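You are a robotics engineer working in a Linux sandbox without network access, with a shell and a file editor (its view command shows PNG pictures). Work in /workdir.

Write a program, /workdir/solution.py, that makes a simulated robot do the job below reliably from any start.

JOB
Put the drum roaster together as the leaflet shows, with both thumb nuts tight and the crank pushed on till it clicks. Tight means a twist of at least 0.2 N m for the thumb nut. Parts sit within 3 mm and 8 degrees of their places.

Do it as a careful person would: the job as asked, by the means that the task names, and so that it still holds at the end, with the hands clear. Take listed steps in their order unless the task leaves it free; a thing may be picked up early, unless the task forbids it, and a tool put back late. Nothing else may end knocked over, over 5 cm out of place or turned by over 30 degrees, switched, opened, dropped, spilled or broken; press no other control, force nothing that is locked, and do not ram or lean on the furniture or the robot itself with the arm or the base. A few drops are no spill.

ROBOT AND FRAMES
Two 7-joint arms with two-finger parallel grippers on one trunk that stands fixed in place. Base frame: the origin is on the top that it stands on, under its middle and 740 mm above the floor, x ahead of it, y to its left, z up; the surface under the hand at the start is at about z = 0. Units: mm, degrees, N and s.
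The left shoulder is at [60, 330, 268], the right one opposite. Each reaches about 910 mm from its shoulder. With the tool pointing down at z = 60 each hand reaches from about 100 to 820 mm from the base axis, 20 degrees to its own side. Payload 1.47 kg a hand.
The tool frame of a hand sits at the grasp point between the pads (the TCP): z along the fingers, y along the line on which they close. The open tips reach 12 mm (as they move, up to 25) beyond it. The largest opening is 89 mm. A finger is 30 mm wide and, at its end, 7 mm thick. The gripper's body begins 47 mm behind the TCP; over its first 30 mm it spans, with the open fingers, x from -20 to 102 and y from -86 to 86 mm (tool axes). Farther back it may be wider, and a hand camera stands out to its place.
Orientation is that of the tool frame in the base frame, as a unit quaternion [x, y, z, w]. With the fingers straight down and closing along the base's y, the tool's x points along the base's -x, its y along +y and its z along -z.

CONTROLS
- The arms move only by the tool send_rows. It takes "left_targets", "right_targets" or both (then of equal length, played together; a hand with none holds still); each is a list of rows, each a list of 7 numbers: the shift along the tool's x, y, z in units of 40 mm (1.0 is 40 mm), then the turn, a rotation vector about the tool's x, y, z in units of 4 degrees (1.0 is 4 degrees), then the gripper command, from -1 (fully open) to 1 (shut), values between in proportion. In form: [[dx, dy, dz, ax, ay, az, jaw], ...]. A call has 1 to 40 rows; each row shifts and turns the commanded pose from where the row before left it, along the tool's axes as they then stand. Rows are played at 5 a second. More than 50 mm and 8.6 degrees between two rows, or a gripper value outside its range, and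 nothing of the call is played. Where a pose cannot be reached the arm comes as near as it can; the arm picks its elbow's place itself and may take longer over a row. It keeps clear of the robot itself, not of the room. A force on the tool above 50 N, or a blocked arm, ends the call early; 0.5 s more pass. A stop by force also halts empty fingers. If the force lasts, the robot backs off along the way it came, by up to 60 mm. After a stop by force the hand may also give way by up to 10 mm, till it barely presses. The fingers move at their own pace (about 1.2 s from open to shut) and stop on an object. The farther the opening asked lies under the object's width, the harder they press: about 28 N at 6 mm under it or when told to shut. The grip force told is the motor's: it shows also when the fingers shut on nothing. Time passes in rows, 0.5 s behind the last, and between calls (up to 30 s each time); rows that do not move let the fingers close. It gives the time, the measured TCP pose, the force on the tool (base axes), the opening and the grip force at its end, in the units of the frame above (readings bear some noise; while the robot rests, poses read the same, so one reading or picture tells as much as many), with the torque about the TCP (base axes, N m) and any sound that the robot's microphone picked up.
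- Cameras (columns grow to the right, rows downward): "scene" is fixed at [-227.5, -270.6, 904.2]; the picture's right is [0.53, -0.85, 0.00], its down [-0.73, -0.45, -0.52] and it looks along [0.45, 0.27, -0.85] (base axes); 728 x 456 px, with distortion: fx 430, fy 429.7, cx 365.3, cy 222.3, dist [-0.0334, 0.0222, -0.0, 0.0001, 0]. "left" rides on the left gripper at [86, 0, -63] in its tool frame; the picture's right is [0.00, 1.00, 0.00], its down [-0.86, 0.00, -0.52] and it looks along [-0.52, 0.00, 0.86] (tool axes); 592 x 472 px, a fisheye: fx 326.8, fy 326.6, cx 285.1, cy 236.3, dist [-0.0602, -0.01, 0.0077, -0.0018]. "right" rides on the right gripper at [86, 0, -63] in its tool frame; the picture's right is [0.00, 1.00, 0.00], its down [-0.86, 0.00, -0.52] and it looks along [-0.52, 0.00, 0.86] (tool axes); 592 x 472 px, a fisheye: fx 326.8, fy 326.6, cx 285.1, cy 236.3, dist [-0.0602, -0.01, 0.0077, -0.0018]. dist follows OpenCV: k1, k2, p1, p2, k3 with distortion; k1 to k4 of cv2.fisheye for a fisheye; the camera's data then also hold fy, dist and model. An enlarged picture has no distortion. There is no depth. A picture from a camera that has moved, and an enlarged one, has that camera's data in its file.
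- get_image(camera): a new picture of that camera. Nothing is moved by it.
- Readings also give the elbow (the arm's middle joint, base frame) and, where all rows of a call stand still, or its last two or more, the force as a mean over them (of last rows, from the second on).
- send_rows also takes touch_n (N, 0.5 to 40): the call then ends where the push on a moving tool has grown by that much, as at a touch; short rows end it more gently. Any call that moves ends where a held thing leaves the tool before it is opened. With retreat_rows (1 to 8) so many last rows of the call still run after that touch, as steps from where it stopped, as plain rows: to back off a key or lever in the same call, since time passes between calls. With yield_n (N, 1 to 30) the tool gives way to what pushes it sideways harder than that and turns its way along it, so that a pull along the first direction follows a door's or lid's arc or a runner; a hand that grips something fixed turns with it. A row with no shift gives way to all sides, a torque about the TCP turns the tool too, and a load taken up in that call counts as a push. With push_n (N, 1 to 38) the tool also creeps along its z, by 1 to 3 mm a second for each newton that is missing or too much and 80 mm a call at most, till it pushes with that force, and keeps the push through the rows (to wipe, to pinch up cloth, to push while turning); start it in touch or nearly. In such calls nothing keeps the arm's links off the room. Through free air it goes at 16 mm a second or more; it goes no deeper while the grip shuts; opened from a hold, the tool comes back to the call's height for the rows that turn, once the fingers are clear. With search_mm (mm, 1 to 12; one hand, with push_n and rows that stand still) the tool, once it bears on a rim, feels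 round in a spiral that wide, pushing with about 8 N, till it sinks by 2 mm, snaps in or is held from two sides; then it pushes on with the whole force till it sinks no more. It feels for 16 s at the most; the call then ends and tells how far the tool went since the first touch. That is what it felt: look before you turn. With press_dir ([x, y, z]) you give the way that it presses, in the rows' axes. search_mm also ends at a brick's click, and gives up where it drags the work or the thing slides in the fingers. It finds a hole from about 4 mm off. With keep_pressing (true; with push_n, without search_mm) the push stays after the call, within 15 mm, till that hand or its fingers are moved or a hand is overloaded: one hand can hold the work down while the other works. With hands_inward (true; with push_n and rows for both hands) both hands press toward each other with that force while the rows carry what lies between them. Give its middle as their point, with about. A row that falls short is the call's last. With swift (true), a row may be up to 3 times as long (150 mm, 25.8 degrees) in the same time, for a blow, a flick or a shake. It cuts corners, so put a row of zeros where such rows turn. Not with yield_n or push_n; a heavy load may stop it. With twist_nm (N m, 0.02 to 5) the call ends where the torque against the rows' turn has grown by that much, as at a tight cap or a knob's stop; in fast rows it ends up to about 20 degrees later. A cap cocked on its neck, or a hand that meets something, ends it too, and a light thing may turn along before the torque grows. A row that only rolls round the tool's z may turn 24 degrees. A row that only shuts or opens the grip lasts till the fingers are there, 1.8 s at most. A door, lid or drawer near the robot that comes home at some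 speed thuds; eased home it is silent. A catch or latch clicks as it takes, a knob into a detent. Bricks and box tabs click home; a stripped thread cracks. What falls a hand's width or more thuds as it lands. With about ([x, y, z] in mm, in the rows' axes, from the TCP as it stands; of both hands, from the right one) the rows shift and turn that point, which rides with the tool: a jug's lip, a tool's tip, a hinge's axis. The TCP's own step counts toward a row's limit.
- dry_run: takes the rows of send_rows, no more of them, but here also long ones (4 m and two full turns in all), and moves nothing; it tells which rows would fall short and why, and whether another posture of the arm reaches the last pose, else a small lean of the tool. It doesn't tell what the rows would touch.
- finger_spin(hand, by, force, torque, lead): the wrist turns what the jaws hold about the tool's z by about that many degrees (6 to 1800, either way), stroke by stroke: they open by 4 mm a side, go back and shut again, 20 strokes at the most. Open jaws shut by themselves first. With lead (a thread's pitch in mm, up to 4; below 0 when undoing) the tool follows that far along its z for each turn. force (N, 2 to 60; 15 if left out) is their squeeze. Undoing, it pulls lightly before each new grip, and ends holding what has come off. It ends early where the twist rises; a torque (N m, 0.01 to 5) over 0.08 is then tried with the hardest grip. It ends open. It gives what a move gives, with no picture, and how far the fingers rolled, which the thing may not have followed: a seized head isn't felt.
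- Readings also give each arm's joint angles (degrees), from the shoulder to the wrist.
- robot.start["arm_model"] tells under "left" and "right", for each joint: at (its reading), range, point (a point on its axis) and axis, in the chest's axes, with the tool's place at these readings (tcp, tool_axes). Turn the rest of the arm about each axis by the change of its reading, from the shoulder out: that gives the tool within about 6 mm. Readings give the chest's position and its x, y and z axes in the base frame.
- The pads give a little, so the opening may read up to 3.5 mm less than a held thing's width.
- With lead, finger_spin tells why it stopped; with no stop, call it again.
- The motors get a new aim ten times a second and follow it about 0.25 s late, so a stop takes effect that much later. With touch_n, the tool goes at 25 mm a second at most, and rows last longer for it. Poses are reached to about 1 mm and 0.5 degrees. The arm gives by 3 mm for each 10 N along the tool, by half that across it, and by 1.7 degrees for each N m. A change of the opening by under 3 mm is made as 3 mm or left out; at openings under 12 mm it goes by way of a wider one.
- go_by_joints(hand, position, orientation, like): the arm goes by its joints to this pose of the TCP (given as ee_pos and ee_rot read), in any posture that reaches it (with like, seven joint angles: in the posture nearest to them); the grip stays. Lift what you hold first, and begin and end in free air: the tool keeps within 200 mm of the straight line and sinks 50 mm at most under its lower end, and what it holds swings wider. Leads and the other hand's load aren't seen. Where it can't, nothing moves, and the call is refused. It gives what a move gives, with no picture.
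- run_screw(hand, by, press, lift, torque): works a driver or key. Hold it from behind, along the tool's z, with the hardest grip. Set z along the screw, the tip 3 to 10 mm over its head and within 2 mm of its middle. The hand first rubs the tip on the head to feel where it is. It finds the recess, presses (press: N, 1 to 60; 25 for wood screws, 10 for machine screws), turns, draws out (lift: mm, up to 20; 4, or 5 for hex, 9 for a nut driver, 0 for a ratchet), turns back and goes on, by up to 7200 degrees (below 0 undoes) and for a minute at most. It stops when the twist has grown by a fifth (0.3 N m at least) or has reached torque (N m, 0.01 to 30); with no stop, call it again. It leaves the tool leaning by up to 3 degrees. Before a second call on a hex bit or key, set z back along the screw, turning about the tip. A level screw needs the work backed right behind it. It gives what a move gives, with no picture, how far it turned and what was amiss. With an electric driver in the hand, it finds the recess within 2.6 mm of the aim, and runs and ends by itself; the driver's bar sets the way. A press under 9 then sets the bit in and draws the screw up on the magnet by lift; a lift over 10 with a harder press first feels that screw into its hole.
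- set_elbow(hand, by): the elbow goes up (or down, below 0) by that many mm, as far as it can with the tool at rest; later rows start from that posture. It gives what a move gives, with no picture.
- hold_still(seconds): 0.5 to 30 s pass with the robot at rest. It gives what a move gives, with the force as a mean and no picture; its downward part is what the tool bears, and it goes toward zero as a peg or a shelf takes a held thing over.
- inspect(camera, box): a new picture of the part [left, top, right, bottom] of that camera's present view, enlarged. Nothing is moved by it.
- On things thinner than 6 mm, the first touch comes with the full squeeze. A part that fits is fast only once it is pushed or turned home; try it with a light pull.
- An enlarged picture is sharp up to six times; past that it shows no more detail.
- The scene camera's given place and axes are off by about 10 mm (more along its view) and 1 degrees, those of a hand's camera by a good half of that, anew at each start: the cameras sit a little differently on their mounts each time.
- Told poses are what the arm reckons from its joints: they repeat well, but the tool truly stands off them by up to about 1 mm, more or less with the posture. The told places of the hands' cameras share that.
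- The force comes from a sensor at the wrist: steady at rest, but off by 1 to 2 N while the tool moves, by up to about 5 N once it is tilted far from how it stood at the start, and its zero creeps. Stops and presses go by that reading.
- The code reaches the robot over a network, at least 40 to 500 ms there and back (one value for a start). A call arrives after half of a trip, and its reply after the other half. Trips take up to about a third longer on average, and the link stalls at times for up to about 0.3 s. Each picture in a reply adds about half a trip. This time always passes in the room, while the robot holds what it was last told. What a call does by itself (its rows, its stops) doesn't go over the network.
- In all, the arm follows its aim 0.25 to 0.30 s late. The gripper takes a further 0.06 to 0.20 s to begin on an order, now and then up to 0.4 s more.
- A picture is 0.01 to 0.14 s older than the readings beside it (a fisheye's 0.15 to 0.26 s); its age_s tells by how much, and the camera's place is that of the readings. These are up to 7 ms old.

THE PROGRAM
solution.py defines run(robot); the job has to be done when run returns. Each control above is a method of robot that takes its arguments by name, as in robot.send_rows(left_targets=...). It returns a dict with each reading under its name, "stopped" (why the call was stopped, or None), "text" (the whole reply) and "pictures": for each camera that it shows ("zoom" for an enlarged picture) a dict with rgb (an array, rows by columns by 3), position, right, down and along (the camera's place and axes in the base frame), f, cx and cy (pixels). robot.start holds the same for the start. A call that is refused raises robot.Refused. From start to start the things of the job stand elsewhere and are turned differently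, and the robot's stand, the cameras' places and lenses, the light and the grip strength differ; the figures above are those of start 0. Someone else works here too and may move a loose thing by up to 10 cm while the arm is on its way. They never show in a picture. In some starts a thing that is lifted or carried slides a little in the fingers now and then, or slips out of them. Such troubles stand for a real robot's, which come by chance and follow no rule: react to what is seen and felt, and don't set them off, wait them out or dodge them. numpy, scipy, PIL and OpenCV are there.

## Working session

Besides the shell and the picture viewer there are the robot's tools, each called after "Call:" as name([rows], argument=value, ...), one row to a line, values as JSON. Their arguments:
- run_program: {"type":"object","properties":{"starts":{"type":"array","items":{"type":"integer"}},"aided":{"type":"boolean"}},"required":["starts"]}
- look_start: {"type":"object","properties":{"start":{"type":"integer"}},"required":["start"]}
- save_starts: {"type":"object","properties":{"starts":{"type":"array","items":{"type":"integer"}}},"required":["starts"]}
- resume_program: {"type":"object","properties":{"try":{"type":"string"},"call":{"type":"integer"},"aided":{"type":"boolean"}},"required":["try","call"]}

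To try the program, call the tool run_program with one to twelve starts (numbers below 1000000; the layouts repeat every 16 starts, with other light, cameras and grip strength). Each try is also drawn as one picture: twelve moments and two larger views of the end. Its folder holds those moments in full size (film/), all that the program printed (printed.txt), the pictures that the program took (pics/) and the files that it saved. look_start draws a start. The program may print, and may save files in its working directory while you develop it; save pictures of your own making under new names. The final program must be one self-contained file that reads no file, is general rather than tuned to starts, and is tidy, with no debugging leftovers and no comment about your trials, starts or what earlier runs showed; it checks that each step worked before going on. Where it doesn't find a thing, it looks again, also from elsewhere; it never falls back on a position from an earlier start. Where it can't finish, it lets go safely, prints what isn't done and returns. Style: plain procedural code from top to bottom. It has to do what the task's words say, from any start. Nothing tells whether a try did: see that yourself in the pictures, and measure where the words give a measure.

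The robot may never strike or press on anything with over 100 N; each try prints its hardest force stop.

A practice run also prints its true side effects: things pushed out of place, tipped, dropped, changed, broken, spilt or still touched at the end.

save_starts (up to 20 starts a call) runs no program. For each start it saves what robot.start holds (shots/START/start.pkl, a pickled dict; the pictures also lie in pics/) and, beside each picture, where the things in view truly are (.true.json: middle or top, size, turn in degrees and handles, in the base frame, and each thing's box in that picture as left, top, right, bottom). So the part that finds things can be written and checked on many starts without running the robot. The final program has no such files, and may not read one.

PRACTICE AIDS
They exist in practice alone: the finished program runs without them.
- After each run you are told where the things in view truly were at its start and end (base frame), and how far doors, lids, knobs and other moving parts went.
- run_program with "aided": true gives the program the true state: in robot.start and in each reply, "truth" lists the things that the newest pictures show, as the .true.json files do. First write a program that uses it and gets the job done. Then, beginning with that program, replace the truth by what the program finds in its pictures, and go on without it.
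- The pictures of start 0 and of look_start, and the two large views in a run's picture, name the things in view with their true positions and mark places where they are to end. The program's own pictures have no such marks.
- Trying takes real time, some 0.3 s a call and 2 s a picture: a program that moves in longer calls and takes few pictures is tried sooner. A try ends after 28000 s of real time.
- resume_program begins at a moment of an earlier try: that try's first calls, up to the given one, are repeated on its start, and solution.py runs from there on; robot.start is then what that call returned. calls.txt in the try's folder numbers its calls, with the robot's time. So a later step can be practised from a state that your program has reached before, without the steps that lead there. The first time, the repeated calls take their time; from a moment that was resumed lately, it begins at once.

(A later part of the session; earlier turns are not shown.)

```bash
cd /workdir && cat src/b_vision.py src/c_detect.py
```

```text
# ---------------------------------------------------------------- cameras

def make_view(picture, hand):
    """A picture with the told pose of its camera and the state of the hand."""
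    told = frame(picture["position"])
    told[:3, :3] = Rotation.from_matrix(np.array([picture["right"], picture["down"], picture["along"]]).T).as_matrix()
    return dict(picture, hand=hand, told=told, tool=tool_pose(hand), opening=opening_of(hand))


def camera_pose(view):
    return view["told"] @ state["mount"][view["hand"]]


def project(view, points):
    camera = camera_pose(view)
    local = (points - camera[:3, 3]) @ camera[:3, :3]
    if view.get("model") != "fisheye":
        return local[..., :2] / np.maximum(local[..., 2:], 1e-3) * view["f"] + [view["cx"], view["cy"]]
    radius = np.linalg.norm(local[..., :2], axis=-1) + 1e-9
    angle = np.minimum(np.arctan2(radius, local[..., 2]), 1.4)
    bent = angle * np.polyval([*view["dist"][::-1], 1], angle ** 2)
    return local[..., :2] * (bent / radius)[..., None] * [view["f"], view["fy"]] + [view["cx"], view["cy"]]


def in_picture(view, pixels):
    height, width = view["rgb"].shape[:2]
    inside = ((pixels > 4) & (pixels < [width - 5, height - 5])).all(-1)
    if view.get("model") == "fisheye":
        inside &= np.linalg.norm(pixels - [view["cx"], view["cy"]], axis=-1) < 0.92 * view["f"]
    return inside


def sample(image, pixels):
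    pixels = np.clip(pixels, -10, 2000).astype(np.float32)
    return cv2.remap(image, pixels[..., 0], pixels[..., 1], cv2.INTER_LINEAR, borderMode=cv2.BORDER_REPLICATE)


def unobstructed(view):
    """Per pixel, whether the camera sees past its own hand."""
    if "free" not in view:
        view["free"] = np.ones(view["rgb"].shape[:2], np.float32)
        for limits in finger_boxes(view["opening"]) + BODY_BOXES[:1]:
            points = transform(view["tool"], box(*limits, 8)["edges"][:, :3])
            cv2.fillConvexPoly(view["free"], cv2.convexHull(project(view, points).astype(np.int32)), 0)
        view["free"] = cv2.erode(view["free"], np.ones((21, 21)))
    return view["free"]


def wide_view(hand):
    return make_view(state["robot"].get_image(camera=hand)["pictures"][hand], hand)


def close_view(hand, points, margin=10):
    """An enlarged picture of the given points, with a margin in mm."""
    lens = state["lens"][hand]
    now = dict(lens, told=tool_pose(hand) @ inverse(lens["tool"]) @ lens["told"])
    pixels = project(now, np.asarray(points, float))
    pad = margin * lens["f"] / np.linalg.norm(np.mean(points, 0) - now["told"][:3, 3])
    limit = np.array(lens["rgb"].shape[1::-1]) - 1
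    low = np.clip(pixels.min(0) - pad, 0, limit - 60)
    high = np.clip(pixels.max(0) + pad, low + 60, limit)
    reply = state["robot"].inspect(camera=hand, box=[int(v) for v in (*low, *high)])
    return make_view(reply["pictures"]["zoom"], hand)


# ---------------------------------------------------------------- fitting shapes to pictures

def tones(view):
    if "tones" not in view:
        view["tones"] = cv2.GaussianBlur(np.sqrt(view["rgb"].astype(np.float32) + 8) * 20, (0, 0), 0.8)
    return view["tones"]


def outline(form, pose, view, blockers=()):
    """The points of a shape's edges that a view shows, their edge normals in it, and its pixels per mm."""
    eye = camera_pose(view)[:3, 3]
    local_eye = transform(inverse(pose), eye)
    centre, axis, (radius, slope, side) = form["rounds"][:, :3], form["rounds"][:, 3:6], form["rounds"][:, 6:].T
    height = ((local_eye - centre) * axis).sum(1)
    toward = local_eye - centre - height[:, None] * axis
    reach = np.linalg.norm(toward, axis=1) + 1e-9
    cosine = np.clip((radius + slope * height) / reach, -1, 1)
    outward = (cosine[:, None] * toward + (side * np.sqrt(1 - cosine ** 2))[:, None] * np.cross(axis, toward))
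    outward /= reach[:, None]
    points = np.r_[form["edges"][:, :3], centre + radius[:, None] * outward]
    tangents = np.r_[form["edges"][:, 3:], axis + slope[:, None] * outward]
    world = transform(pose, points)
    pixels = project(view, world)
    along = project(view, transform(pose, points + 0.1 * tangents)) - pixels
    length = np.linalg.norm(along, axis=1)
    scale = view["f"] / np.linalg.norm(world - eye, axis=1)
    keep = np.flatnonzero(in_picture(view, pixels) & (length > 0.02 * scale))
    keep = keep[~hidden(form["solids"], points[keep], local_eye)]
    keep = keep[~hidden(finger_solids(view["tool"], view["opening"]) + list(blockers), world[keep], eye)]
    return points[keep], (along[keep] / length[keep, None]) @ [[0, 1], [-1, 0]], scale[keep]


def edges_across(view, pixels, normals, reach):
    """Offsets (pixels) and strengths (0 to 1) of the picture's edges along each normal."""
    steps = np.arange(-reach - 3, reach + 4, dtype=float)
    paths = pixels[:, None] + steps[None, :, None] * normals[:, None]
    sideways = (normals @ [[0, 1], [-1, 0]])[:, None]
    profile = sum(sample(tones(view), paths + k * sideways) for k in (-2, 0, 2)) / 3
    slope = np.linalg.norm(profile[:, 2:] - profile[:, :-2], axis=2) / 2
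    before, peak, after = slope[:, :-2], slope[:, 1:-1], slope[:, 2:]
    is_edge = (peak >= before) & (peak > after) & (peak > 2) & (peak > 0.15 * peak.max(1, keepdims=True))
    offsets = steps[2:-2] + 0.5 * (before - after) / np.minimum(before - 2 * peak + after, -1e-6)
    return np.where(is_edge, offsets, 1e3), np.where(is_edge, np.minimum(peak / 12, 1), 0)


def fit(kind, pose, views, freedom, reaches=(3, 1.5, 0.8, 0.5), blockers=(), pivot=None):
    """Refine a pose so that the shape's edges meet those in the views.

    freedom holds the expected errors along and about the axes of the pivot (the pose itself if left out).
    Returns the pose and the share of the edge points that found an edge.
    """
    pivot = pose if pivot is None else pivot
    relative, prior, change = inverse(pivot) @ pose, np.asarray(freedom, float) ** -2, np.zeros(6)
    for reach in reaches:
        slopes, offsets, strengths, pixel_sizes = [], [], [], []
        poses = [pivot @ twist(change + nudge) @ relative for nudge in np.r_[np.zeros((1, 6)), 0.01 * np.eye(6)]]
        for view in views:
            points, normals, scale = outline(SHAPES[kind], poses[0], view, blockers)
            if len(points) < 5:
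                continue
            pixels = np.array([project(view, transform(p, points)) for p in poses])
            slopes.append(((pixels[1:] - pixels[0]) * normals).sum(2).T / 0.01 / scale[:, None])
            offset, strength = edges_across(view, pixels[0], normals, int(max(2, reach * scale.mean())) + 1)
            offsets.append(offset / scale[:, None])
            strengths.append(strength)
            pixel_sizes.append(1 / scale)
        if sum(len(s) for s in slopes) < 15:
            return pose, 0.0
        width = max(o.shape[1] for o in offsets)
        offsets, strengths = [np.concatenate([np.pad(a, ((0, 0), (0, width - a.shape[1]))) for a in arrays])
                              for arrays in (offsets, strengths)]
        slopes, pixel_sizes = np.concatenate(slopes), np.concatenate(pixel_sizes)
        rows, move = np.arange(len(slopes)), np.zeros(6)
        for tolerance in np.geomspace(reach, reach / 3, 7):
            spread = np.hypot(tolerance, 0.6 * pixel_sizes)
            weights = strengths * np.exp(-0.5 * ((offsets - (slopes @ move)[:, None]) / spread[:, None]) ** 2)
            best = weights.argmax(1)
            weight = weights[rows, best]
            weighted = slopes.T * (0.2 * weight / spread ** 2)
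            move = np.linalg.solve(weighted @ slopes + np.diag(prior), weighted @ offsets[rows, best] - prior * change)
        change += move
    return pivot @ twist(change) @ relative, float(weight.mean())


def edge_field(view, blur):
    """Per pixel, how clearly an edge runs there and which way (as the doubled angle)."""
    key = ("field", round(max(blur, 0.7), 1))
    if key not in view:
        smooth = cv2.GaussianBlur(tones(view), (0, 0), max(0.5, key[1] / 3))
        gx, gy = (cv2.Sobel(smooth, cv2.CV_32F, dx, 1 - dx) / 8 for dx in (1, 0))
        xx, yy, xy = (gx * gx).sum(2), (gy * gy).sum(2), (gx * gy).sum(2)
        view[key] = cv2.GaussianBlur(np.dstack([xx - yy, 2 * xy]) / (xx + yy + 16)[..., None], (0, 0), key[1])
    return view[key]


def match(kind, pose, views, shifts, turns, blockers=(), pivot=None):
    """The best of a grid of shifts along the pivot's axes and turns about its z."""
    pivot = pose if pivot is None else pivot
    grid = np.array(list(itertools.product(*shifts)), float) @ pivot[:3, :3].T
    step = max(ticks[1] - ticks[0] for ticks in shifts[:2] if len(ticks) > 1)
    best = (-np.inf, pose)
    for turn in turns:
        turned_pose = pivot @ frame(rz=turn) @ inverse(pivot) @ pose
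        total = np.zeros(len(grid))
        for view in views:
            points, normals, scale = outline(SHAPES[kind], turned_pose, view, blockers)
            if len(points) < 5:
                continue
            few = np.linspace(0, len(points) - 1, min(len(points), 250)).astype(int)
            pixels = project(view, transform(turned_pose, points[few]) + grid[:, None])
            field = sample(edge_field(view, 0.4 * step * scale.mean()), pixels) * in_picture(view, pixels)[..., None]
            nx, ny = normals[few].T
            total += (field * np.c_[nx * nx - ny * ny, 2 * nx * ny]).sum(2).mean(1) * len(points)
        if total.max() > best[0]:
            best = (total.max(), shifted(turned_pose, grid[total.argmax()]))
    return best[1]


# ---------------------------------------------------------------- finding things on the bench
# Pictures are projected onto level planes. A thing's top face shows true to shape on the plane at its
# own height, where a template of its edges and of its contrast with the bench's colour picks it out.

TEMPLATES = {  # colour, level, levels of the edges used, turns to try, filled rectangles or a filled ring
    "stand": ("brass", PLATE, (-1, 7), span(30, 3) - 90, [(-35, 35, -56, -40)]),
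    "leaflet": ("any", 0, (0, 0), span(35, 1) - 90, [(-210, 210, 0, 16)]),
    "pan": ("steel", 18, (17, 19), np.arange(0, 180, 4), [(-55, 55, -29, 29)]),
    "burner": ("brass", 30, (28, 33), [0], (11, 21)),
    "ring": ("black", 18, (17, 19), [0], (13.5, 17)),
    "screen": ("steel", 95, (94, 96), np.arange(0, 360, 3), [(-62, 62, 10, 13), (-62, -59, -13, 13), (59, 62, -13, 13)]),
    "drum": ("any", DRUM_REST, (0, 0), np.arange(0, 180, 5), [(-48, 48, -45, 45), (-76, 76, -11, 11), (-100, 100, -5, 5)]),
    "cap": ("brass", 14, (13, 15), np.arange(0, 180, 7.5), [(-8, 8, -27, 27)]),
    "nut": ("steel", 14, (13, 15), [0], (3, 12.3)),
    "crank": ("red", 11, (0, 0), np.arange(0, 360, 6), [(0, 21, -11, 11), (1, 7, 0, 61), (7, 58, 44, 64)]),
}
LEAST_SCORE = {"drum": 0.45, "screen": 0.95, "pan": 1.0, "burner": 0.65, "crank": 0.33, "cap": 0.85, "nut": 0.95, "ring": 0.65}


def ramp(value, start, end):
    return np.clip((value - start) / (end - start), 0, 1).astype(np.float32)


def colour_map(view, colour):
    """Per pixel, how far it has a colour (0 to 1). Colours are judged against that of the bare bench."""
    if "colours" not in view:
        rgb = cv2.GaussianBlur(view["rgb"].astype(np.float32), (0, 0), 0.6) + 8
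        ratio, lit = np.log(rgb[..., 0] / rgb[..., 1]), rgb[..., 1] > 35
        bench = np.median(rgb[lit & (ratio < np.percentile(ratio[lit], 8) + 0.12)], 0)
        red, green, blue = np.log(rgb / bench).transpose(2, 0, 1)
        warm, yellow = red - green, green - blue
        covered = ramp(warm, 0.14, 0.34)
        view["colours"] = {"any": covered, "bare": 1 - covered, "black": ramp(green, -0.3, -0.7),
                           "steel": covered * ramp(green, -0.5, -0.2) * ramp(yellow, 0.4, 0.2) * ramp(warm, 1.0, 0.8),
                           "brass": covered * np.maximum(ramp(yellow, 0.2, 0.5), 0.7 * ramp(rgb[..., 0], 235, 255)),
                           "red": ramp(warm, 0.55, 0.8)}
    return view["colours"][colour]


def level_grid(area, level, cell):
    xs, ys = np.meshgrid(np.arange(area[0], area[1], cell), np.arange(area[2], area[3], cell), indexing="ij")
    return np.stack([xs, ys, np.full(xs.shape, level)], -1).astype(np.float32)


def top_view(views, area, level, colour):
    """Edge directions (as doubled angles) and a colour on a level plane, in cells of 2 mm; and which were seen."""
    grid = level_grid(area, level, 2)
    total, weights = np.zeros(grid.shape, np.float32), np.full(grid.shape[:2], 1e-9, np.float32)
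    for view in views:
        pixels = project(view, grid).astype(np.float32)
        eye = camera_pose(view)[:3, 3]
        rays = np.linalg.norm(grid - eye, axis=2)
        seen = in_picture(view, pixels) & (sample(unobstructed(view), pixels) > 0.5) & (rays < 2.2 * (eye[2] - level))
        fine = sample(tones(view), cv2.resize(pixels, None, fx=2, fy=2))
        gx, gy = (cv2.Sobel(fine, cv2.CV_32F, 1 - d, d) / 8 for d in (1, 0))
        xx, yy, xy = (gx * gx).sum(2), (gy * gy).sum(2), (gx * gy).sum(2)
        field = cv2.resize(np.dstack([xx - yy, 2 * xy]) / (xx + yy + 40)[..., None], grid.shape[1::-1],
                           interpolation=cv2.INTER_AREA)
        weight = seen * (eye[2] - level) ** 2 / rays ** 4 * 1e5
        total += np.dstack([field, sample(colour_map(view, colour), pixels)]) * weight[..., None]
        weights += weight
    return total / weights[..., None], weights > 1e-6


def template(kind, turn):
    _, _, (low, high), _, filled = TEMPLATES[kind]
    spin = frame(rz=turn)
    edges = SHAPES[kind]["edges"]
    edges = edges[(edges[:, 2] > low) & (edges[:, 2] < high) & (abs(edges[:, 5]) < 0.1)]
    half = int(max(np.abs(filled).max() * 1.2, np.abs(edges[:, :2]).max(initial=0) * 1.2) / 2) + 7
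    local = transform(inverse(spin), level_grid((-2 * half, 2 * half + 1) * 2, 0, 2))
    if isinstance(filled, tuple):
        radius = np.linalg.norm(local, axis=2)
        inside = np.minimum(radius - filled[0], filled[1] - radius) if filled[0] else filled[1] - radius
    else:
        x, y = local[..., 0], local[..., 1]
        inside = np.max([np.min([x - x0, x1 - x, y - y0, y1 - y], 0) for x0, x1, y0, y1 in filled], 0)
    core, halo = np.clip(inside + 0.5, 0, 1), (inside < -2) & (inside > -10)
    if kind == "leaflet":
        halo &= local[..., 1] < 12
    pattern = np.zeros((*inside.shape, 3), np.float32)
    pattern[..., 2] = core / core.sum() - halo / halo.sum()
    cells = np.rint(transform(spin, edges[:, :3])[:, :2] / 2).astype(int) + half
    tx, ty = transform(spin, edges[:, 3:])[:, :2].T
    np.add.at(pattern, (cells[:, 0], cells[:, 1]), np.c_[ty * ty - tx * tx, -2 * tx * ty, 0 * tx] / max(len(edges), 1))
    return pattern


def candidates(kind, views, area, count):
    """The poses in an area where a kind of thing may stand, best first, with their scores."""
    colour, level, _, turns, _ = TEMPLATES[kind]
    half = len(template(kind, 0)) // 2
    field, known = top_view(views, np.add(area, np.array([-2, 2, -2, 2]) * half), level, colour)
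    best, best_turn = -1.0, 0.0
    for turn in turns:
        score = cv2.matchTemplate(field, template(kind, turn), cv2.TM_CCORR)
        best, best_turn = np.maximum(best, score), np.where(score > best, turn, best_turn)
    best[~known[half:-half, half:-half]] = -1
    found = []
    for _ in range(count):
        i, j = np.unravel_index(best.argmax(), best.shape)
        height = level if kind in ("stand", "drum", "crank") else 0
        found.append((frame((area[0] + 2 * i, area[2] + 2 * j, height), rz=best_turn[i, j]), float(best[i, j])))
        cv2.circle(best, (int(j), int(i)), max(10, half // 2), -1, -1)
    return found


def clearest(views, point, blockers, count):
    """The views that show a place best: from near and from above."""
    def merit(view):
        eye, pixel = camera_pose(view)[:3, 3], project(view, point[None, None])
        seen = in_picture(view, pixel).all() and sample(unobstructed(view), pixel).all()
        return seen * (eye[2] - point[2]) / np.sum((eye - point) ** 2) * (1 - 0.9 * hidden(blockers, point[None], eye)[0])
    return sorted(views, key=merit, reverse=True)[:count]


def on_bench(kind, pose, views, slack, blockers):
    """Refine the pose of a thing that stands on the bench, within slack mm. Returns it with its support."""
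    turns = span(1.5 * slack, 3) if len(TEMPLATES[kind][3]) > 1 else [0]
    pose = match(kind, pose, views, (span(slack, 1.5), span(slack, 1.5), [0]), turns, blockers)
    lean = 3 if kind == "crank" else 0.2
    return fit(kind, pose, views, (3, 3, 0.5, lean, lean, 3 if len(turns) > 1 else 0.01), blockers=blockers)


def overlaps(thing, others):
    inner = transform(thing["pose"], SHAPES[thing["kind"]]["edges"][:, :3] * (0.8, 0.8, 0.5) + (0, 0, 3))
    return (distances([solid for o in others for solid in solids_of(o)], inner) < 0).mean() > 0.15


def identify(kind, views, area, count, known):
    """Up to count things of a kind in an area, apart from the known things."""
    blockers = [solid for thing in known for solid in solids_of(thing)]
    found = []
    for pose, score in candidates(kind, views, area, count + 4):
        if score < LEAST_SCORE[kind] or overlaps({"kind": kind, "pose": pose}, known):
            continue
        best = clearest(views, np.r_[pose[:2, 3], TEMPLATES[kind][1]], blockers, 4)
        pose, support = on_bench(kind, pose, best, 6, blockers)
        if kind == "drum":
            pose = max(pose, pose @ frame(rz=180), key=lambda p: fit("spline", p, best, [0.3] * 6, (1.5, 0.8))[1])
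        print("   ", kind, untwist(pose).round(1), round(score, 2), round(support, 2))
        if support > 0.3:
            found.append((score * support, {"kind": kind, "pose": pose}))
    things = []
    for _, thing in sorted(found, key=lambda item: -item[0]):
        if not overlaps(thing, things):
            things.append(thing)
    return things[:count]
```

```bash
cd /workdir && cat src/d_arms.py src/e_survey.py
```

```text
# ---------------------------------------------------------------- the arms

def note(reply):
    state["reading"] = reply
    return reply


def reading(hand, name):
    return np.array(state["reading"][f"{hand}_{name}"], float)


def tool_pose(hand):
    pose = frame(reading(hand, "ee_pos"))
    pose[:3, :3] = Rotation.from_quat(reading(hand, "ee_rot")).as_matrix()
    return pose


def opening_of(hand):
    return float(reading(hand, "grip_width"))


def joints_of(hand):
    return reading(hand, "joint angles")


def other(hand):
    return HANDS[hand == HANDS[0]]


def side_of(hand):
    return 1 if hand == "left" else -1


def downward(at=(0, 0, 0), yaw=0.0, lean=0.0):
    """A tool pose with the fingers down. Its camera is toward the robot at yaw 0, and a lean raises it."""
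    return frame(at, ry=180 + lean, rz=yaw)


def arm_model(start, hand):
    model = {key: np.array(value, float) for key, value in start["arm_model"][hand].items()}
    model["tool"] = frame(model["tcp"])
    model["tool"][:3, :3] = Rotation.from_matrix(model["tool_axes"].T).as_matrix()
    model["chest"] = frame(start["chest position"])
    model["shoulder"] = transform(model["chest"], model["point"][1])
    return model


def arm_frames(hand, joints):
    """The tool pose, a point on each joint's axis, and the axes, at the given joint angles."""
    model = state["arms"][hand]
    turn, shift, points, axes = AXES, model["chest"][:3, 3], [], []
    for point, axis, angle in zip(model["point"], model["axis"], np.radians(joints - model["at"])):
        points.append(turn @ point + shift)
        axes.append(turn @ axis)
        turn = turn @ cv2.Rodrigues(axis * angle)[0]
        shift = points[-1] - turn @ point
    pose = frame(shift)
    pose[:3, :3] = turn
    return pose @ model["tool"], np.array(points), np.array(axes)


def solve(hand, pose, joints, movable=(1, 1, 1, 1, 1, 1, 1)):
    """Joint angles near the given ones that put the tool at a pose; None if there are none within range."""
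    for _ in range(30):
        tool, points, axes = arm_frames(hand, joints)
        error = np.r_[pose[:3, 3] - tool[:3, 3], 200 * cv2.Rodrigues(pose[:3, :3] @ tool[:3, :3].T)[0].ravel()]
        if np.linalg.norm(error) < 0.3:
            joints = np.r_[joints[:6], (joints[6] + 180) % 360 - 180]
            low, high = state["arms"][hand]["range"].T
            margin = np.array([8, 5, 8, 4, 8, 5, 12])
            return joints if (joints > low + margin).all() and (joints < high - margin).all() and joints[3] > 35 else None
        jacobian = np.c_[np.cross(axes, tool[:3, 3] - points), 200 * axes].T * movable
        step = np.degrees(jacobian.T @ np.linalg.solve(jacobian @ jacobian.T + 100 * np.eye(6), error))
        joints = joints + step * min(1, 25 / max(abs(step).max(), 1e-9))
    return None


def posture(hand, pose):
    """The elbow-up joint angles for a tool pose."""
    wrist = transform(pose, (0, 0, -200)) - state["arms"][hand]["shoulder"]
    bearing, yaw = np.degrees(np.arctan2([wrist[1], -pose[0, 1]], [wrist[0], pose[1, 1]]))
    sign = -side_of(hand)
    seed = np.array([sign * bearing, -10, 0, 120, 0, 60, (sign * (bearing - yaw)) % 360 - 180])
    return solve(hand, pose, seed, (1, 1, 0, 1, 1, 1, 1))


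def arm_balls(hand, joints):
    """Balls (x, y, z, radius) that cover the base with the upper arm, the forearm, and the wrist."""
    tool, points, axes = arm_frames(hand, joints)
    shoulder, elbow, wrist = points[1], points[3], points[5]
    forearm = wrist + axes[4] * ((elbow - wrist) @ axes[4])

    def chain(a, b, radius):
        count = 2 + int(np.linalg.norm(b - a) / 35)
        return np.c_[np.linspace(a, b, count), np.full(count, radius)]

    def wide(centre, axis, radius):
        return chain(centre - 45 * axis, centre + 45 * axis, radius)

    return (np.r_[chain(shoulder * (1, 1, 0), shoulder, 52), chain(shoulder, points[2], 55), wide(shoulder, axes[1], 55),
                  wide(0.7 * shoulder + 0.3 * points[2], axes[1], 55)],
            np.r_[wide(elbow, axes[3], 58), wide(0.7 * forearm + 0.3 * wrist, axes[3], 45), chain(forearm, wrist, 50)],
            np.r_[wide(wrist, axes[5], 45), chain(*transform(tool, [(0, 0, -170), (0, 0, -280)]), 45)])


# ---------------------------------------------------------------- keeping clear

def ball_gap(a, b):
    return (cdist(a[:, :3], b[:, :3]) - a[:, 3:] - b[:, 3]).min()


def parking(hand):
    """The posture in which an arm waits: as far to its own side as the walls leave room."""
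    for bearing in side_of(hand) * np.array([45, 30, 15, 0, -15]):
        pose = frame(state["arms"][hand]["shoulder"], rz=bearing) @ downward((380, 0, 130), 180)
        joints = posture(hand, pose)
        balls = np.concatenate(arm_balls(hand, joints)[1:])
        if (distances(state["walls"], balls[:, :3]) - balls[:, 3]).min() > 90:
            break
    return joints


def surroundings(hand, without=None, parked=False):
    """What a hand has to keep clear of: solids, points on their edges, and the other arm, as it is or parked."""
    things = [thing for thing in state["things"] if thing is not without]
    idle = other(hand)
    joints = parking(idle) if parked else joints_of(idle)
    fixed = state["walls"] + TRUNK["solids"] + solids_at(hand_shape(89), arm_frames(idle, joints)[0])
    fixed += [solid for thing in things if thing["kind"] == "leaflet" for solid in solids_of(thing)]
    loose = [thing for thing in things if thing["kind"] != "leaflet"]
    return {"solids": [solid - (0, 0, 0, 8) for solid in fixed] + [s for thing in loose for s in solids_of(thing)],
            "points": np.concatenate([state["clutter"]] + [points_of(thing) for thing in loose]),
            "balls": np.concatenate(arm_balls(idle, joints))}


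def hand_clearance(tool, opening, scene, load=None):
    """The least distance of the hand, and of the (kind, grip) that it holds, from the solids around."""
    form = hand_shape(round(opening))
    points, solids = transform(tool, form["skin"]), solids_at(form, tool)
    least = points[form["skin"][:, 2] < -30, 2].min() - 5
    if load:
        points = np.r_[points, transform(tool @ load[1], SHAPES[load[0]]["edges"][:, :3])]
        solids = solids + solids_at(SHAPES[load[0]], tool @ load[1])
    centre = transform(tool, (0, 0, -40))
    reach = np.linalg.norm(points - centre, axis=1).max() + 30
    near = [s for s, d in zip(scene["solids"], per_solid(scene["solids"], centre[None])[:, 0]) if d < reach]
    corners = scene["points"][np.linalg.norm(scene["points"] - centre, axis=1) < reach]
    return min(least, distances(near, points).min(), distances(solids, corners).min(initial=1e3))


def arm_clearance(hand, joints, opening, scene):
    """The least distance of the arm from its surroundings, and of the hand from both arms."""
    upper, fore, wrist = arm_balls(hand, joints)
    balls = np.r_[upper[upper[:, 2] > 200], fore, wrist]
    skin = transform(arm_frames(hand, joints)[0], hand_shape(round(opening))["skin"][::3])
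    skin = np.c_[skin, np.zeros(len(skin))]
    return min((distances(scene["solids"], balls[:, :3]) - balls[:, 3]).min(),
               ball_gap(np.r_[balls, skin], scene["balls"]) - 8, ball_gap(np.r_[wrist, skin], upper) - 8)


def clearance(hand, joints, opening, scene, load=None):
    return min(hand_clearance(arm_frames(hand, joints)[0], opening, scene, load),
               arm_clearance(hand, joints, opening, scene))


def line_clearance(hand, poses, opening, scene, load=None):
    """The clearance along poses that the hand passes from the elbow-up posture at the first; -99 if out of reach."""
    joints, least = posture(hand, poses[0]), 1e3
    for pose in poses:
        joints = None if joints is None else solve(hand, pose, joints)
        if joints is None or least < -2:
            return -99.0
        least = min(least, clearance(hand, joints, opening, scene, load))
    return least


# ---------------------------------------------------------------- moving

def send(hand, rows, **options):
    for first in range(0, len(rows), 40):
        reply = note(state["robot"].send_rows(**{f"{hand}_targets": rows[first:first + 40]}, **options))
        if reply["stopped"]:
            break
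    return reply["stopped"]


def still_rows(hand, count):
    return [[0.0] * 6 + [state["jaw"][hand]]] * count


def rows_to(hand, goal, step):
    start = tool_pose(hand)
    turn, shift = untwist(inverse(start) @ goal)[3:], goal[:3, 3] - start[:3, 3]
    count = int(np.ceil(max(1, np.linalg.norm(shift) / step, np.linalg.norm(turn) / min(7, step / 2))))
    axes = [(start @ twist(np.r_[0, 0, 0, turn * i / count]))[:3, :3] for i in range(count)]
    return [np.r_[shift @ a / 40 / count, turn / 4 / count, state["jaw"][hand]].tolist() for a in axes]


def glide(hand, goal, step=25):
    """Move in a straight line through free air."""
    stopped = send(hand, rows_to(hand, goal, step) + still_rows(hand, 2))
    if stopped:
        raise Trouble(f"the {hand} hand was stopped: {stopped}")


def settle(hand, goal, step=15):
    """Move to a pose and correct what is left of the error."""
    for _ in range(4):
        distance, angle = gap(tool_pose(hand), goal)
        if distance < 0.45 and angle < 0.4:
            break
        share = 1 if distance > 2 or angle > 1 else 0.7
        glide(hand, tool_pose(hand) @ twist(share * untwist(inverse(tool_pose(hand)) @ goal)), step)


def feel(hand, goal, force, step=4):
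    """Move in a straight line until the hand touches something. Tells whether it did."""
    return bool(send(hand, rows_to(hand, goal, step) + still_rows(hand, 1), touch_n=force))


def set_opening(hand, width):
    state["jaw"][hand] = float(np.clip(1 - width / 44.5, -1, 1))
    send(hand, still_rows(hand, 3))


def joint_path(start, end):
    return np.linspace(start, end, 2 + int(abs((end - start) * (2, 2, 1, 2, 1, 1, 0.6)).max() / 6))


def overhead(hand, pose):
    """A pose above the given one and well away from the arm's own base."""
    outward = (pose[:3, 3] - state["arms"][hand]["shoulder"]) * (1, 1, 0)
    radius = np.linalg.norm(outward)
    return shifted(pose, outward * (np.clip(radius, 260, 600) / radius - 1) + (0, 0, max(0, 270 - pose[2, 3])))


def route(hand, goal, load=None, without=None):
    """Postures by which the hand gets to a pose with room to spare; None if there are none."""
    scene, opening, here = surroundings(hand, without), opening_of(hand), joints_of(hand)
    there = posture(hand, goal)
    if there is None:
        return None
    rise, fall = (solve(hand, overhead(hand, pose), q) for pose, q in ((tool_pose(hand), here), (goal, there)))
    middle = posture(hand, downward((330, side_of(hand) * 230, 340), 180))
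    needed = min(25, *[clearance(hand, q, opening, scene, load) - 2 for q in (here, there)])
    for stops in ([], [rise], [fall], [rise, fall], [rise, middle, fall], [middle, fall], [rise, middle], [middle]):
        stops = [here] + stops + [there]
        if all(q is not None for q in stops) and all(
                clearance(hand, q, opening, scene, load) >= needed
                for a, b in zip(stops, stops[1:]) for q in joint_path(a, b)[1:]):
            return [q for a, b in zip(stops, stops[1:]) for q in np.linspace(a, b, 2 + int(abs(b - a)[0] / 75))[1:]]
    return None


def travel(hand, goal, load=None, without=None):
    stops = route(hand, goal, load, without)
    if stops is None:
        raise Trouble(f"no free way for the {hand} hand")
    for joints in stops:
        pose = goal if joints is stops[-1] else arm_frames(hand, joints)[0]
        try:
            reply = note(state["robot"].go_by_joints(
                hand=hand, position=pose[:3, 3].tolist(), like=joints.tolist(),
                orientation=Rotation.from_matrix(pose[:3, :3]).as_quat().tolist()))
        except state["robot"].Refused as refusal:
            raise Trouble(f"the {hand} arm refused a move: {refusal}")
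        if reply["stopped"]:
            raise Trouble(f"the {hand} hand was stopped: {reply['stopped']}")
    send(hand, still_rows(hand, 2))


def park(hand):
    pose = arm_frames(hand, parking(hand))[0]
    if gap(tool_pose(hand), pose)[0] > 20:
        travel(hand, pose)


def look_at(hand, point, distance, yaws, leans):
    """Point a hand's camera at a place from the first free direction of those given. Tells whether it could."""
    scene, lens = surroundings(hand), state["lens"][hand]
    focus = transform(inverse(lens["tool"]) @ lens["told"], (0, 0, distance))
    for yaw, lean in itertools.product(yaws, leans):
        pose = downward(point, yaw, lean) @ frame(-focus)
        if line_clearance(hand, [pose], opening_of(hand), scene) > 25 and route(hand, pose):
            travel(hand, pose)
            return True
    return False
# ---------------------------------------------------------------- getting to know the bench

def stand_in(views):
    """The stand's rough pose in the wide view that shows it best, or None."""
    found = []
    for view in views:
        for pose, _ in candidates("stand", [view], (150, 560, -400, 400), 3):
            pose = match("stand", pose, [view], (span(4, 2), span(4, 2), span(12, 4)), span(2, 2))
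            found.append(fit("stand", pose, [view], (4, 4, 6, 1, 1, 2), reaches=(4, 2, 1.2)))
    pose, support = max(found, key=lambda item: item[1])
    print("stand", [round(s, 2) for _, s in found])
    return frame((*pose[:2, 3], PLATE), rz=heading(pose)) if support > 0.4 else None


def find_room(views):
    """Note the leaflet, and put walls where the bare bench ends behind and to the right of the stand."""
    stand = state["stand"]["pose"]
    state["things"] = [thing for thing in state["things"] if thing["kind"] != "leaflet"]
    x, y = stand[:2, 3]
    pose, score = candidates("leaflet", views, (x + 60, x + 320, y - 250, y + 250), 1)[0]
    if score > 0.6:
        state["things"].append({"kind": "leaflet", "pose": pose})
    local = level_grid((0, 900, -300, 700), -PLATE, 5)
    bare = np.zeros(local.shape[:2], np.float32)
    for view in views:
        pixels = project(view, transform(stand, local))
        bare = np.maximum(bare, sample(colour_map(view, "bare") * unobstructed(view), pixels) * in_picture(view, pixels))
    bare = cv2.morphologyEx(np.uint8(bare > 0.7), cv2.MORPH_OPEN, np.ones((7, 7))) > 0
    right, back = local[bare.sum(1) > 12, 0, 0].max(initial=300), local[0, bare.sum(0) > 12, 1].max(initial=200)
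    state["walls"] = [np.array([plane]) @ inverse(stand) for plane in ((-1, 0, 0, right - 10), (0, -1, 0, back - 10))]
    print("walls", right, back, "leaflet", pose[:2, 3], heading(pose), score)


def calibrate(hand):
    """Find how a hand's camera truly sits, by looking at the stand from all sides."""
    stand, sightings = state["stand"], []
    bearing = np.degrees(np.arctan2(*(stand["pose"][:3, 3] - state["arms"][hand]["shoulder"])[1::-1]))
    for yaw, lean in ((50, 30), (60, -5), (140, 10), (215, 28), (300, 10), (260, 0), (100, 20)):
        yaws = bearing + side_of(hand) * yaw + np.array([0, 20, -20])
        if len(sightings) == 5 or not look_at(hand, raised(stand["pose"], 55)[:3, 3], 320, yaws, (lean, 20)):
            continue
        state["views"].append(wide_view(hand))
        view = close_view(hand, points_of(stand), 20)
        pose = match("stand", stand["pose"], [view], (span(20, 2.5), span(20, 2.5), span(15, 5)), span(2, 2))
        pose, support = fit("stand", pose, [view], (4, 4, 6, 1, 1, 2), reaches=(5, 3, 1.5, 0.8, 0.6))
        print(hand, "cal", yaw, untwist(pose).round(2), round(support, 2))
        if support > 0.4:
            sightings.append((view, inverse(camera_pose(view)) @ pose))
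    if len(sightings) < 3:
        raise Trouble(f"the {hand} camera could not be calibrated")

    def errors(values):
        back = inverse(frame(values[6:9], rz=values[9]) @ frame((0, 0, 50)))
        misfits = [untwist(back @ view["told"] @ twist(values[:6]) @ seen @ frame((0, 0, 50))) for view, seen in sightings]
        return np.r_[(misfits / np.array([0.2, 0.2, 0.3, 0.07, 0.07, 0.05])).ravel(),
                     values[:6] / (6, 6, 10, 0.7, 0.7, 0.7), (values[8] - PLATE) / 0.7]

    result = least_squares(errors, np.r_[np.zeros(6), stand["pose"][:3, 3], heading(stand["pose"])], loss="soft_l1")
    print(hand, "mount", result.x.round(2), "worst", abs(result.fun).max().round(1))
    state["mount"][hand] = twist(result.x[:6])
    stand["pose"] = frame(result.x[6:9], rz=result.x[9])


def sweep(hand):
    """Wide views of a hand's half of the bench, back to the robot's feet."""
    for x, y, yaw in ((150, 90, 180), (130, 200, 135), (230, 400, 180)):
        side = side_of(hand)
        if look_at(hand, (x, side * y, 0), 400, -side * yaw + np.array([0, 30, -30, 60, -60]), (15, 0, 30)):
            state["views"].append(wide_view(hand))


def kit_area():
    x, y = state["stand"]["pose"][:2, 3]
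    return -60, x + 260, y - 540, y + 500


def take_stock(views):
    """Add the parts that are not yet accounted for and that the views show."""
    for kind in LEAST_SCORE:
        missing = 1 + (kind in ("cap", "nut")) - sum(thing["kind"] == kind for thing in state["things"])
        if missing:
            found = identify(kind, views, kit_area(), missing, state["things"])
            state["things"] += found
            if kind == "drum" and found and not any(thing["kind"] == "drum rest" for thing in state["things"]):
                state["things"].append({"kind": "drum rest", "pose": raised(found[0]["pose"], -DRUM_REST)})


def begin(robot):
    note(robot.start)
    state.update(robot=robot, things=[], walls=[], failed=[], clutter=np.zeros((0, 3)), jaw=dict.fromkeys(HANDS, -1.0),
                 mount=dict.fromkeys(HANDS, frame()), arms={hand: arm_model(robot.start, hand) for hand in HANDS},
                 lens={hand: make_view(robot.start["pictures"][hand], hand) for hand in HANDS})
    state["views"] = list(state["lens"].values())
    pose = stand_in(state["views"])
    state["stand"] = {"kind": "stand", "pose": pose}
    state["things"].append(state["stand"])
    find_room(state["views"])
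    for hand in HANDS:
        park(other(hand))
        calibrate(hand)
        sweep(hand)
    find_room(state["views"])
    take_stock(state["views"])
```

```bash
cd /workdir && cat src/f_handling.py src/g_job.py
```

```text
# ---------------------------------------------------------------- choosing grasps
# A hold is a spot between the fingertips in the part's frame, the hand's yaws there and the part's width.

ALL_ROUND = np.arange(0, 360, 20)
SYMMETRY = {"pan": (0, 180), "cap": (0, 180), "burner": ALL_ROUND, "ring": ALL_ROUND, "nut": ALL_ROUND}
FITTING_HOLDS = {
    "pan": [((0, 0, 3.5), (90,), 51)],
    "burner": [((0, 0, 12), (90,), 42)],
    "ring": [((0, 0, 3.5), (90,), 34)],
    "screen": [((0, 11.7, 70), (0, 180), 2.6)],
    "drum": [((63.6, 0, -7), (180,), 22), ((-63.6, 0, -7), (0,), 22)],
    "cap": [((0, 0, 2.5), (180,), 54)],
    "nut": [((0, 0, 3.5), (90,), 25)],
    "crank": [((23.5, 0, -8.5), (0, 180), 22)],
}
OTHER_HOLDS = {
    "pan": [((x, 0, 3), (0, 180), 58) for x in (0, 25)] + [((53.8, 0, 5), (90, 270), 2.4)],
    "screen": [((x, 11.7, 70), (0, 180), 2.6) for x in (-35, 35)] + [((x, -8, 70), (90, 270), 2.6) for x in (-60.7, 60.7)],
    "cap": [((0, 0, 2.5), (90,), 16)],
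    "crank": [((30, 54, -8.5), (0, 180), 21), ((10.5, 0, -8.5), (90, 270), 21), ((30, 54, -8.5), (90, 270), 58)],
}
HOVER, PLAY = 70.0, 12.0


def grasp_pose(spot, yaw, lean, width):
    """The tool in the part's frame, with the low corner of its fingertips close to the spot."""
    corner = 12 * np.clip(lean / 30, -1, 1)
    lift = (15 - abs(corner)) * np.sin(np.radians(abs(lean)))
    return raised(downward(spot, yaw, lean), lift) @ frame((corner, 0, -tip_depth(width)))


def approach(tool, length=HOVER):
    return [tool @ frame((0, 0, -back)) for back in np.linspace(length, 0, 2 + int(length / 25))]


def pick_clearance(plan, pose, scene):
    """How much room there is to come down on a part at a pose, and to lift it."""
    hand, opening, poses = plan["hand"], plan["width"] + PLAY, approach(pose @ inverse(plan["grip"]))
    least = hand_clearance(poses[-1], opening, scene)
    if least > 1:
        least = line_clearance(hand, poses, opening, scene)
    if least > 1:
        least = min(least, *[hand_clearance(p, plan["width"], scene, load_of(plan)) + 4 for p in poses[:-1]])
    return least


def load_of(plan):
    return plan["thing"]["kind"], plan["grip"]


def plans_for(thing, holds, lean, seat=None):
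    """The ways to pick a part up, roomiest first. With a seat, only those in which the hand can reach that too."""
    kind, plans = thing["kind"], []
    itself = {"solids": SHAPES[kind]["solids"], "points": SHAPES[kind]["edges"][:, :3]}
    for hand in HANDS:
        scene = surroundings(hand, thing, parked=True)
        for spot, yaws, width in holds:
            for yaw in yaws:
                tool = grasp_pose(spot, yaw, lean, width)
                fingers = solids_at(hand_shape(round(width + PLAY)), tool)
                if lean and distances(fingers, itself["points"]).min() < 1:
                    continue
                if seat is not None and any(posture(hand, raised(seat @ tool, z)) is None for z in (0, 100)):
                    continue
                for spin in SYMMETRY.get(kind, (0,)):
                    plan = {"thing": thing, "hand": hand, "grip": inverse(tool), "width": width, "spin": frame(rz=spin)}
                    pose = thing["pose"] @ plan["spin"]
                    room = pick_clearance(plan, pose, scene)
                    if room > 2:
                        joints = posture(hand, pose @ tool)
                        strain = 99 if joints is None else abs(joints[3] - 135) / 15 + max(0, abs(joints[6]) - 110) / 20
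                        failures = sum(h == hand and max(gap(p, pose @ tool)) < 20 for h, p in state["failed"])
                        plans.append(plan | {"merit": min(room, 15) - strain - 12 * failures})
    return sorted(plans, key=lambda plan: -plan["merit"])


def open_places(thing):
    """Places on the bare bench with plenty of room around them, nearest to a part first."""
    area = kit_area()
    field, known = top_view(state["views"], area, 0, "bare")
    bare = cv2.medianBlur(np.uint8(known & (field[..., 2] > 0.4)), 5)
    roomy = 2 * cv2.distanceTransform(bare, cv2.DIST_L2, 3)[::12, ::12]
    places = level_grid(area, 3, 2)[::12, ::12]
    size = np.linalg.norm(np.ptp(SHAPES[thing["kind"]]["edges"][:, :2], axis=0)) / 2
    places = places[roomy > size + 15]
    solids = [solid for o in state["things"] if o is not thing for solid in solids_of(o)]
    places = places[np.minimum(distances(solids, places), distances(solids, places + (0, 0, 50))) > size + 25]
    return sorted(places, key=lambda place: np.linalg.norm(place - thing["pose"][:3, 3]))


def better_place(plan, seat):
    """A pose on the bench where a held part can be put down and then taken in the way that its seat needs."""
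    thing, hand = plan["thing"], plan["hand"]
    kind, shoulder = thing["kind"], state["arms"][hand]["shoulder"]
    scene, lying = surroundings(hand, thing, parked=True), thing["pose"]
    middle = points_of(thing).mean(0)
    try:
        for place in [p for p in open_places(thing) if 250 < np.linalg.norm((p - shoulder)[:2]) < 600][:60]:
            for turn in (0, 45, -45, 90, -90, 135, -135, 180):
                thing["pose"] = frame((*place[:2], 0), rz=turn) @ shifted(lying, -middle * (1, 1, 0))
                if pick_clearance(plan, thing["pose"] @ plan["spin"], scene) > 12 and any(
                        p["merit"] > 8 for p in plans_for(thing, FITTING_HOLDS[kind], 0, seat)):
                    return thing["pose"] @ plan["spin"]
    finally:
        thing["pose"] = lying
    return None


def choose_plan(things, seat):
    """A grasp that suits the seat, or else one to move a part to a better place first."""
    kind = things[0]["kind"]
    direct = [plan for thing in things for plan in plans_for(thing, FITTING_HOLDS[kind], 0, seat)]
    direct.sort(key=lambda plan: -plan["merit"])
    if direct and direct[0]["merit"] > 0:
        return direct[0]
    holds = FITTING_HOLDS[kind] + OTHER_HOLDS.get(kind, [])
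    indirect = []
    for lean in (0, 15, 25, 35, -15, 45, 55):
        if kind != "drum" and not any(plan["merit"] > 9 for plan in indirect):
            indirect += [plan | {"merit": plan["merit"] - abs(lean) / 8} for plan in plans_for(things[0], holds, lean)]
    for plan in sorted(indirect, key=lambda plan: -plan["merit"])[:6]:
        place = better_place(plan, seat)
        if place is not None:
            return plan | {"place": place}
    if direct:
        return direct[0]
    raise Trouble(f"there is no room to grasp the {kind}")


# ---------------------------------------------------------------- picking up

def blockers_for(thing):
    return [solid for o in state["things"] if o is not thing and gap(o["pose"], thing["pose"])[0] < 350
            for solid in solids_of(o)]


def sight(hand, thing, slack):
    """Measure closely where a part stands on the bench. Tells whether it is within slack mm of where it was."""
    view = close_view(hand, points_of(thing), slack + 6)
    pose, support = on_bench(thing["kind"], thing["pose"], [view], slack, blockers_for(thing))
    print("  sight", thing["kind"], untwist(inverse(thing["pose"]) @ pose).round(2), round(support, 2))
    if support > 0.3:
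        thing["pose"] = pose
    return support > 0.3


def pick_up(plan):
    hand, thing, width = plan["hand"], plan["thing"], plan["width"]
    kind = thing["kind"]
    thing["pose"] = thing["pose"] @ plan["spin"]

    def tool(back):
        return thing["pose"] @ inverse(plan["grip"]) @ frame((0, 0, -back))

    park(other(hand))
    set_opening(hand, width + PLAY)
    travel(hand, tool(HOVER))
    for back, slack in ((25, 9), (0, 3)):
        if not sight(hand, thing, slack):
            raise Trouble(f"the {kind} is not where it was")
        if feel(hand, tool(back), 6, 5):
            raise Trouble(f"the fingers met something on the way to the {kind}")
        settle(hand, tool(back))
    set_opening(hand, 0)
    if not width - 3.5 < opening_of(hand) < width + 2:
        raise Trouble(f"the {kind} was not grasped properly")
    grip = inverse(tool_pose(hand)) @ thing["pose"]
    plan["grip"] = shifted(plan["grip"], (grip - plan["grip"])[:3, 3] * (1, 0, 1))
    state["held"] = plan
    start = tool_pose(hand)
    glide(hand, raised(start, 8), 4)
    glide(hand, start @ frame((0, 0, -HOVER)), 15)
    check_grip(plan)


def check_grip(plan, view=None):
    """Measure how the part sits in the hand."""
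    hand, thing = plan["hand"], plan["thing"]
    tool = tool_pose(hand)
    thing["pose"] = tool @ plan["grip"]
    view = view or close_view(hand, points_of(thing))
    pivot = tool @ frame((0, 0, tip_depth(plan["width"]) - 6))
    pose, support = fit(thing["kind"], thing["pose"], [view], (1.5, 0.5, 1, 0.5, 2, 1), blockers=blockers_for(thing), pivot=pivot)
    print("  grip", thing["kind"], untwist(inverse(pivot) @ pose @ inverse(thing["pose"]) @ pivot).round(2), round(support, 2))
    if support < 0.25:
        raise Trouble(f"the {thing['kind']} has slipped")
    thing["pose"], plan["grip"] = pose, inverse(tool) @ pose


def let_go(plan, back):
    hand, thing = plan["hand"], plan["thing"]
    thing["pose"], state["held"] = tool_pose(hand) @ plan["grip"], None
    set_opening(hand, plan["width"] + 5)
    glide(hand, tool_pose(hand) @ frame((0, 0, -back)), 15)


def put_down(plan, place):
    hand = plan["hand"]
    tool = place @ inverse(plan["grip"])
    travel(hand, tool @ frame((0, 0, -HOVER)), load_of(plan), plan["thing"])
    check_grip(plan)
    tool = place @ inverse(plan["grip"])
    if not feel(hand, raised(tool, 5), 6, 5):
        feel(hand, raised(tool, -8), 3, 1)
    let_go(plan, HOVER)
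# ---------------------------------------------------------------- the assembly

AXIS = POST_TOP + 0.3
STEPS = [  # the part, its seat on the stand, how far above that it starts to engage, and from how high it comes
    ("pan", frame(), 7, 150),
    ("burner", frame((0, 0, 2)), 7, 140),
    ("ring", frame((0, 0, 34.2)), 10, 115),
    ("screen", frame((0, 43.3, 0)), 16, 90),
    ("drum", frame((0, 0, AXIS)), 12, 90),
    ("cap", frame((-POST_X, 0, POST_TOP), rz=180), 28.5, 70),
    ("cap", frame((POST_X, 0, POST_TOP)), 28.5, 70),
    ("nut", frame((-POST_X, PIN_Y, POST_TOP + 14), rz=-90), 14.5, 60),
    ("nut", frame((POST_X, PIN_Y, POST_TOP + 14), rz=90), 14.5, 60),
    ("crank", frame((101.5, 0, AXIS)), 16, 50),
]


def line_up(plan, seat, offset):
    """Bring the held part to an offset from its seat, and measure it and the stand in one picture."""
    hand, thing, stand = plan["hand"], plan["thing"], state["stand"]
    settle(hand, seat_tool(plan, seat, offset))
    thing["pose"] = tool_pose(hand) @ plan["grip"]
    view = close_view(hand, np.r_[points_of(thing), points_of(thing | {"pose": stand["pose"] @ seat})], 25)
    check_grip(plan, view)
    pose, support = fit("stand", stand["pose"], [view], (0.7, 0.7, 0.5, 0.05, 0.05, 0.1), (1.5, 0.8, 0.5), blockers_for(stand))
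    print("  stand", untwist(inverse(stand["pose"]) @ pose).round(2), round(support, 2))
    if support > 0.3:
        stand["pose"] = pose


def seat_tool(plan, seat, offset):
    return state["stand"]["pose"] @ frame(offset) @ seat @ inverse(plan["grip"])


def offset_from(plan, seat):
    return (inverse(state["stand"]["pose"]) @ tool_pose(plan["hand"]) @ plan["grip"] - seat)[:3, 3]


def lower_into(plan, seat, entry):
    hand = plan["hand"]
    line_up(plan, seat, (0, 0, entry + 12))
    settle(hand, seat_tool(plan, seat, (0, 0, entry + 3)))
    feel(hand, raised(tool_pose(hand), -entry - 8), 5, 2)
    print("  seated", offset_from(plan, seat))


def inspect_seat(hand, thing, seat):
    thing["pose"] = state["stand"]["pose"] @ seat
    view = close_view(hand, points_of(thing))
    pose, support = fit(thing["kind"], thing["pose"], [view], (2, 2, 2, 3, 3, 3), blockers=blockers_for(thing))
    print("  inspect", thing["kind"], untwist(inverse(thing["pose"]) @ pose).round(2), round(support, 2))


def fit_part(kind, seat, entry, height):
    while True:
        things = [thing for thing in state["things"] if thing["kind"] == kind and not thing.get("seated")]
        plan = choose_plan(things, state["stand"]["pose"] @ seat)
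        print(kind, plan["hand"], plan["width"], round(plan["merit"]), "place" in plan)
        pick_up(plan)
        if "place" not in plan:
            break
        put_down(plan, plan["place"])
    travel(plan["hand"], seat_tool(plan, seat, (0, 0, height)), load_of(plan), plan["thing"])
    line_up(plan, seat, (0, 0, height))
    lower_into(plan, seat, entry)
    let_go(plan, height)
    inspect_seat(plan["hand"], plan["thing"], seat)
    plan["thing"]["seated"] = True
```

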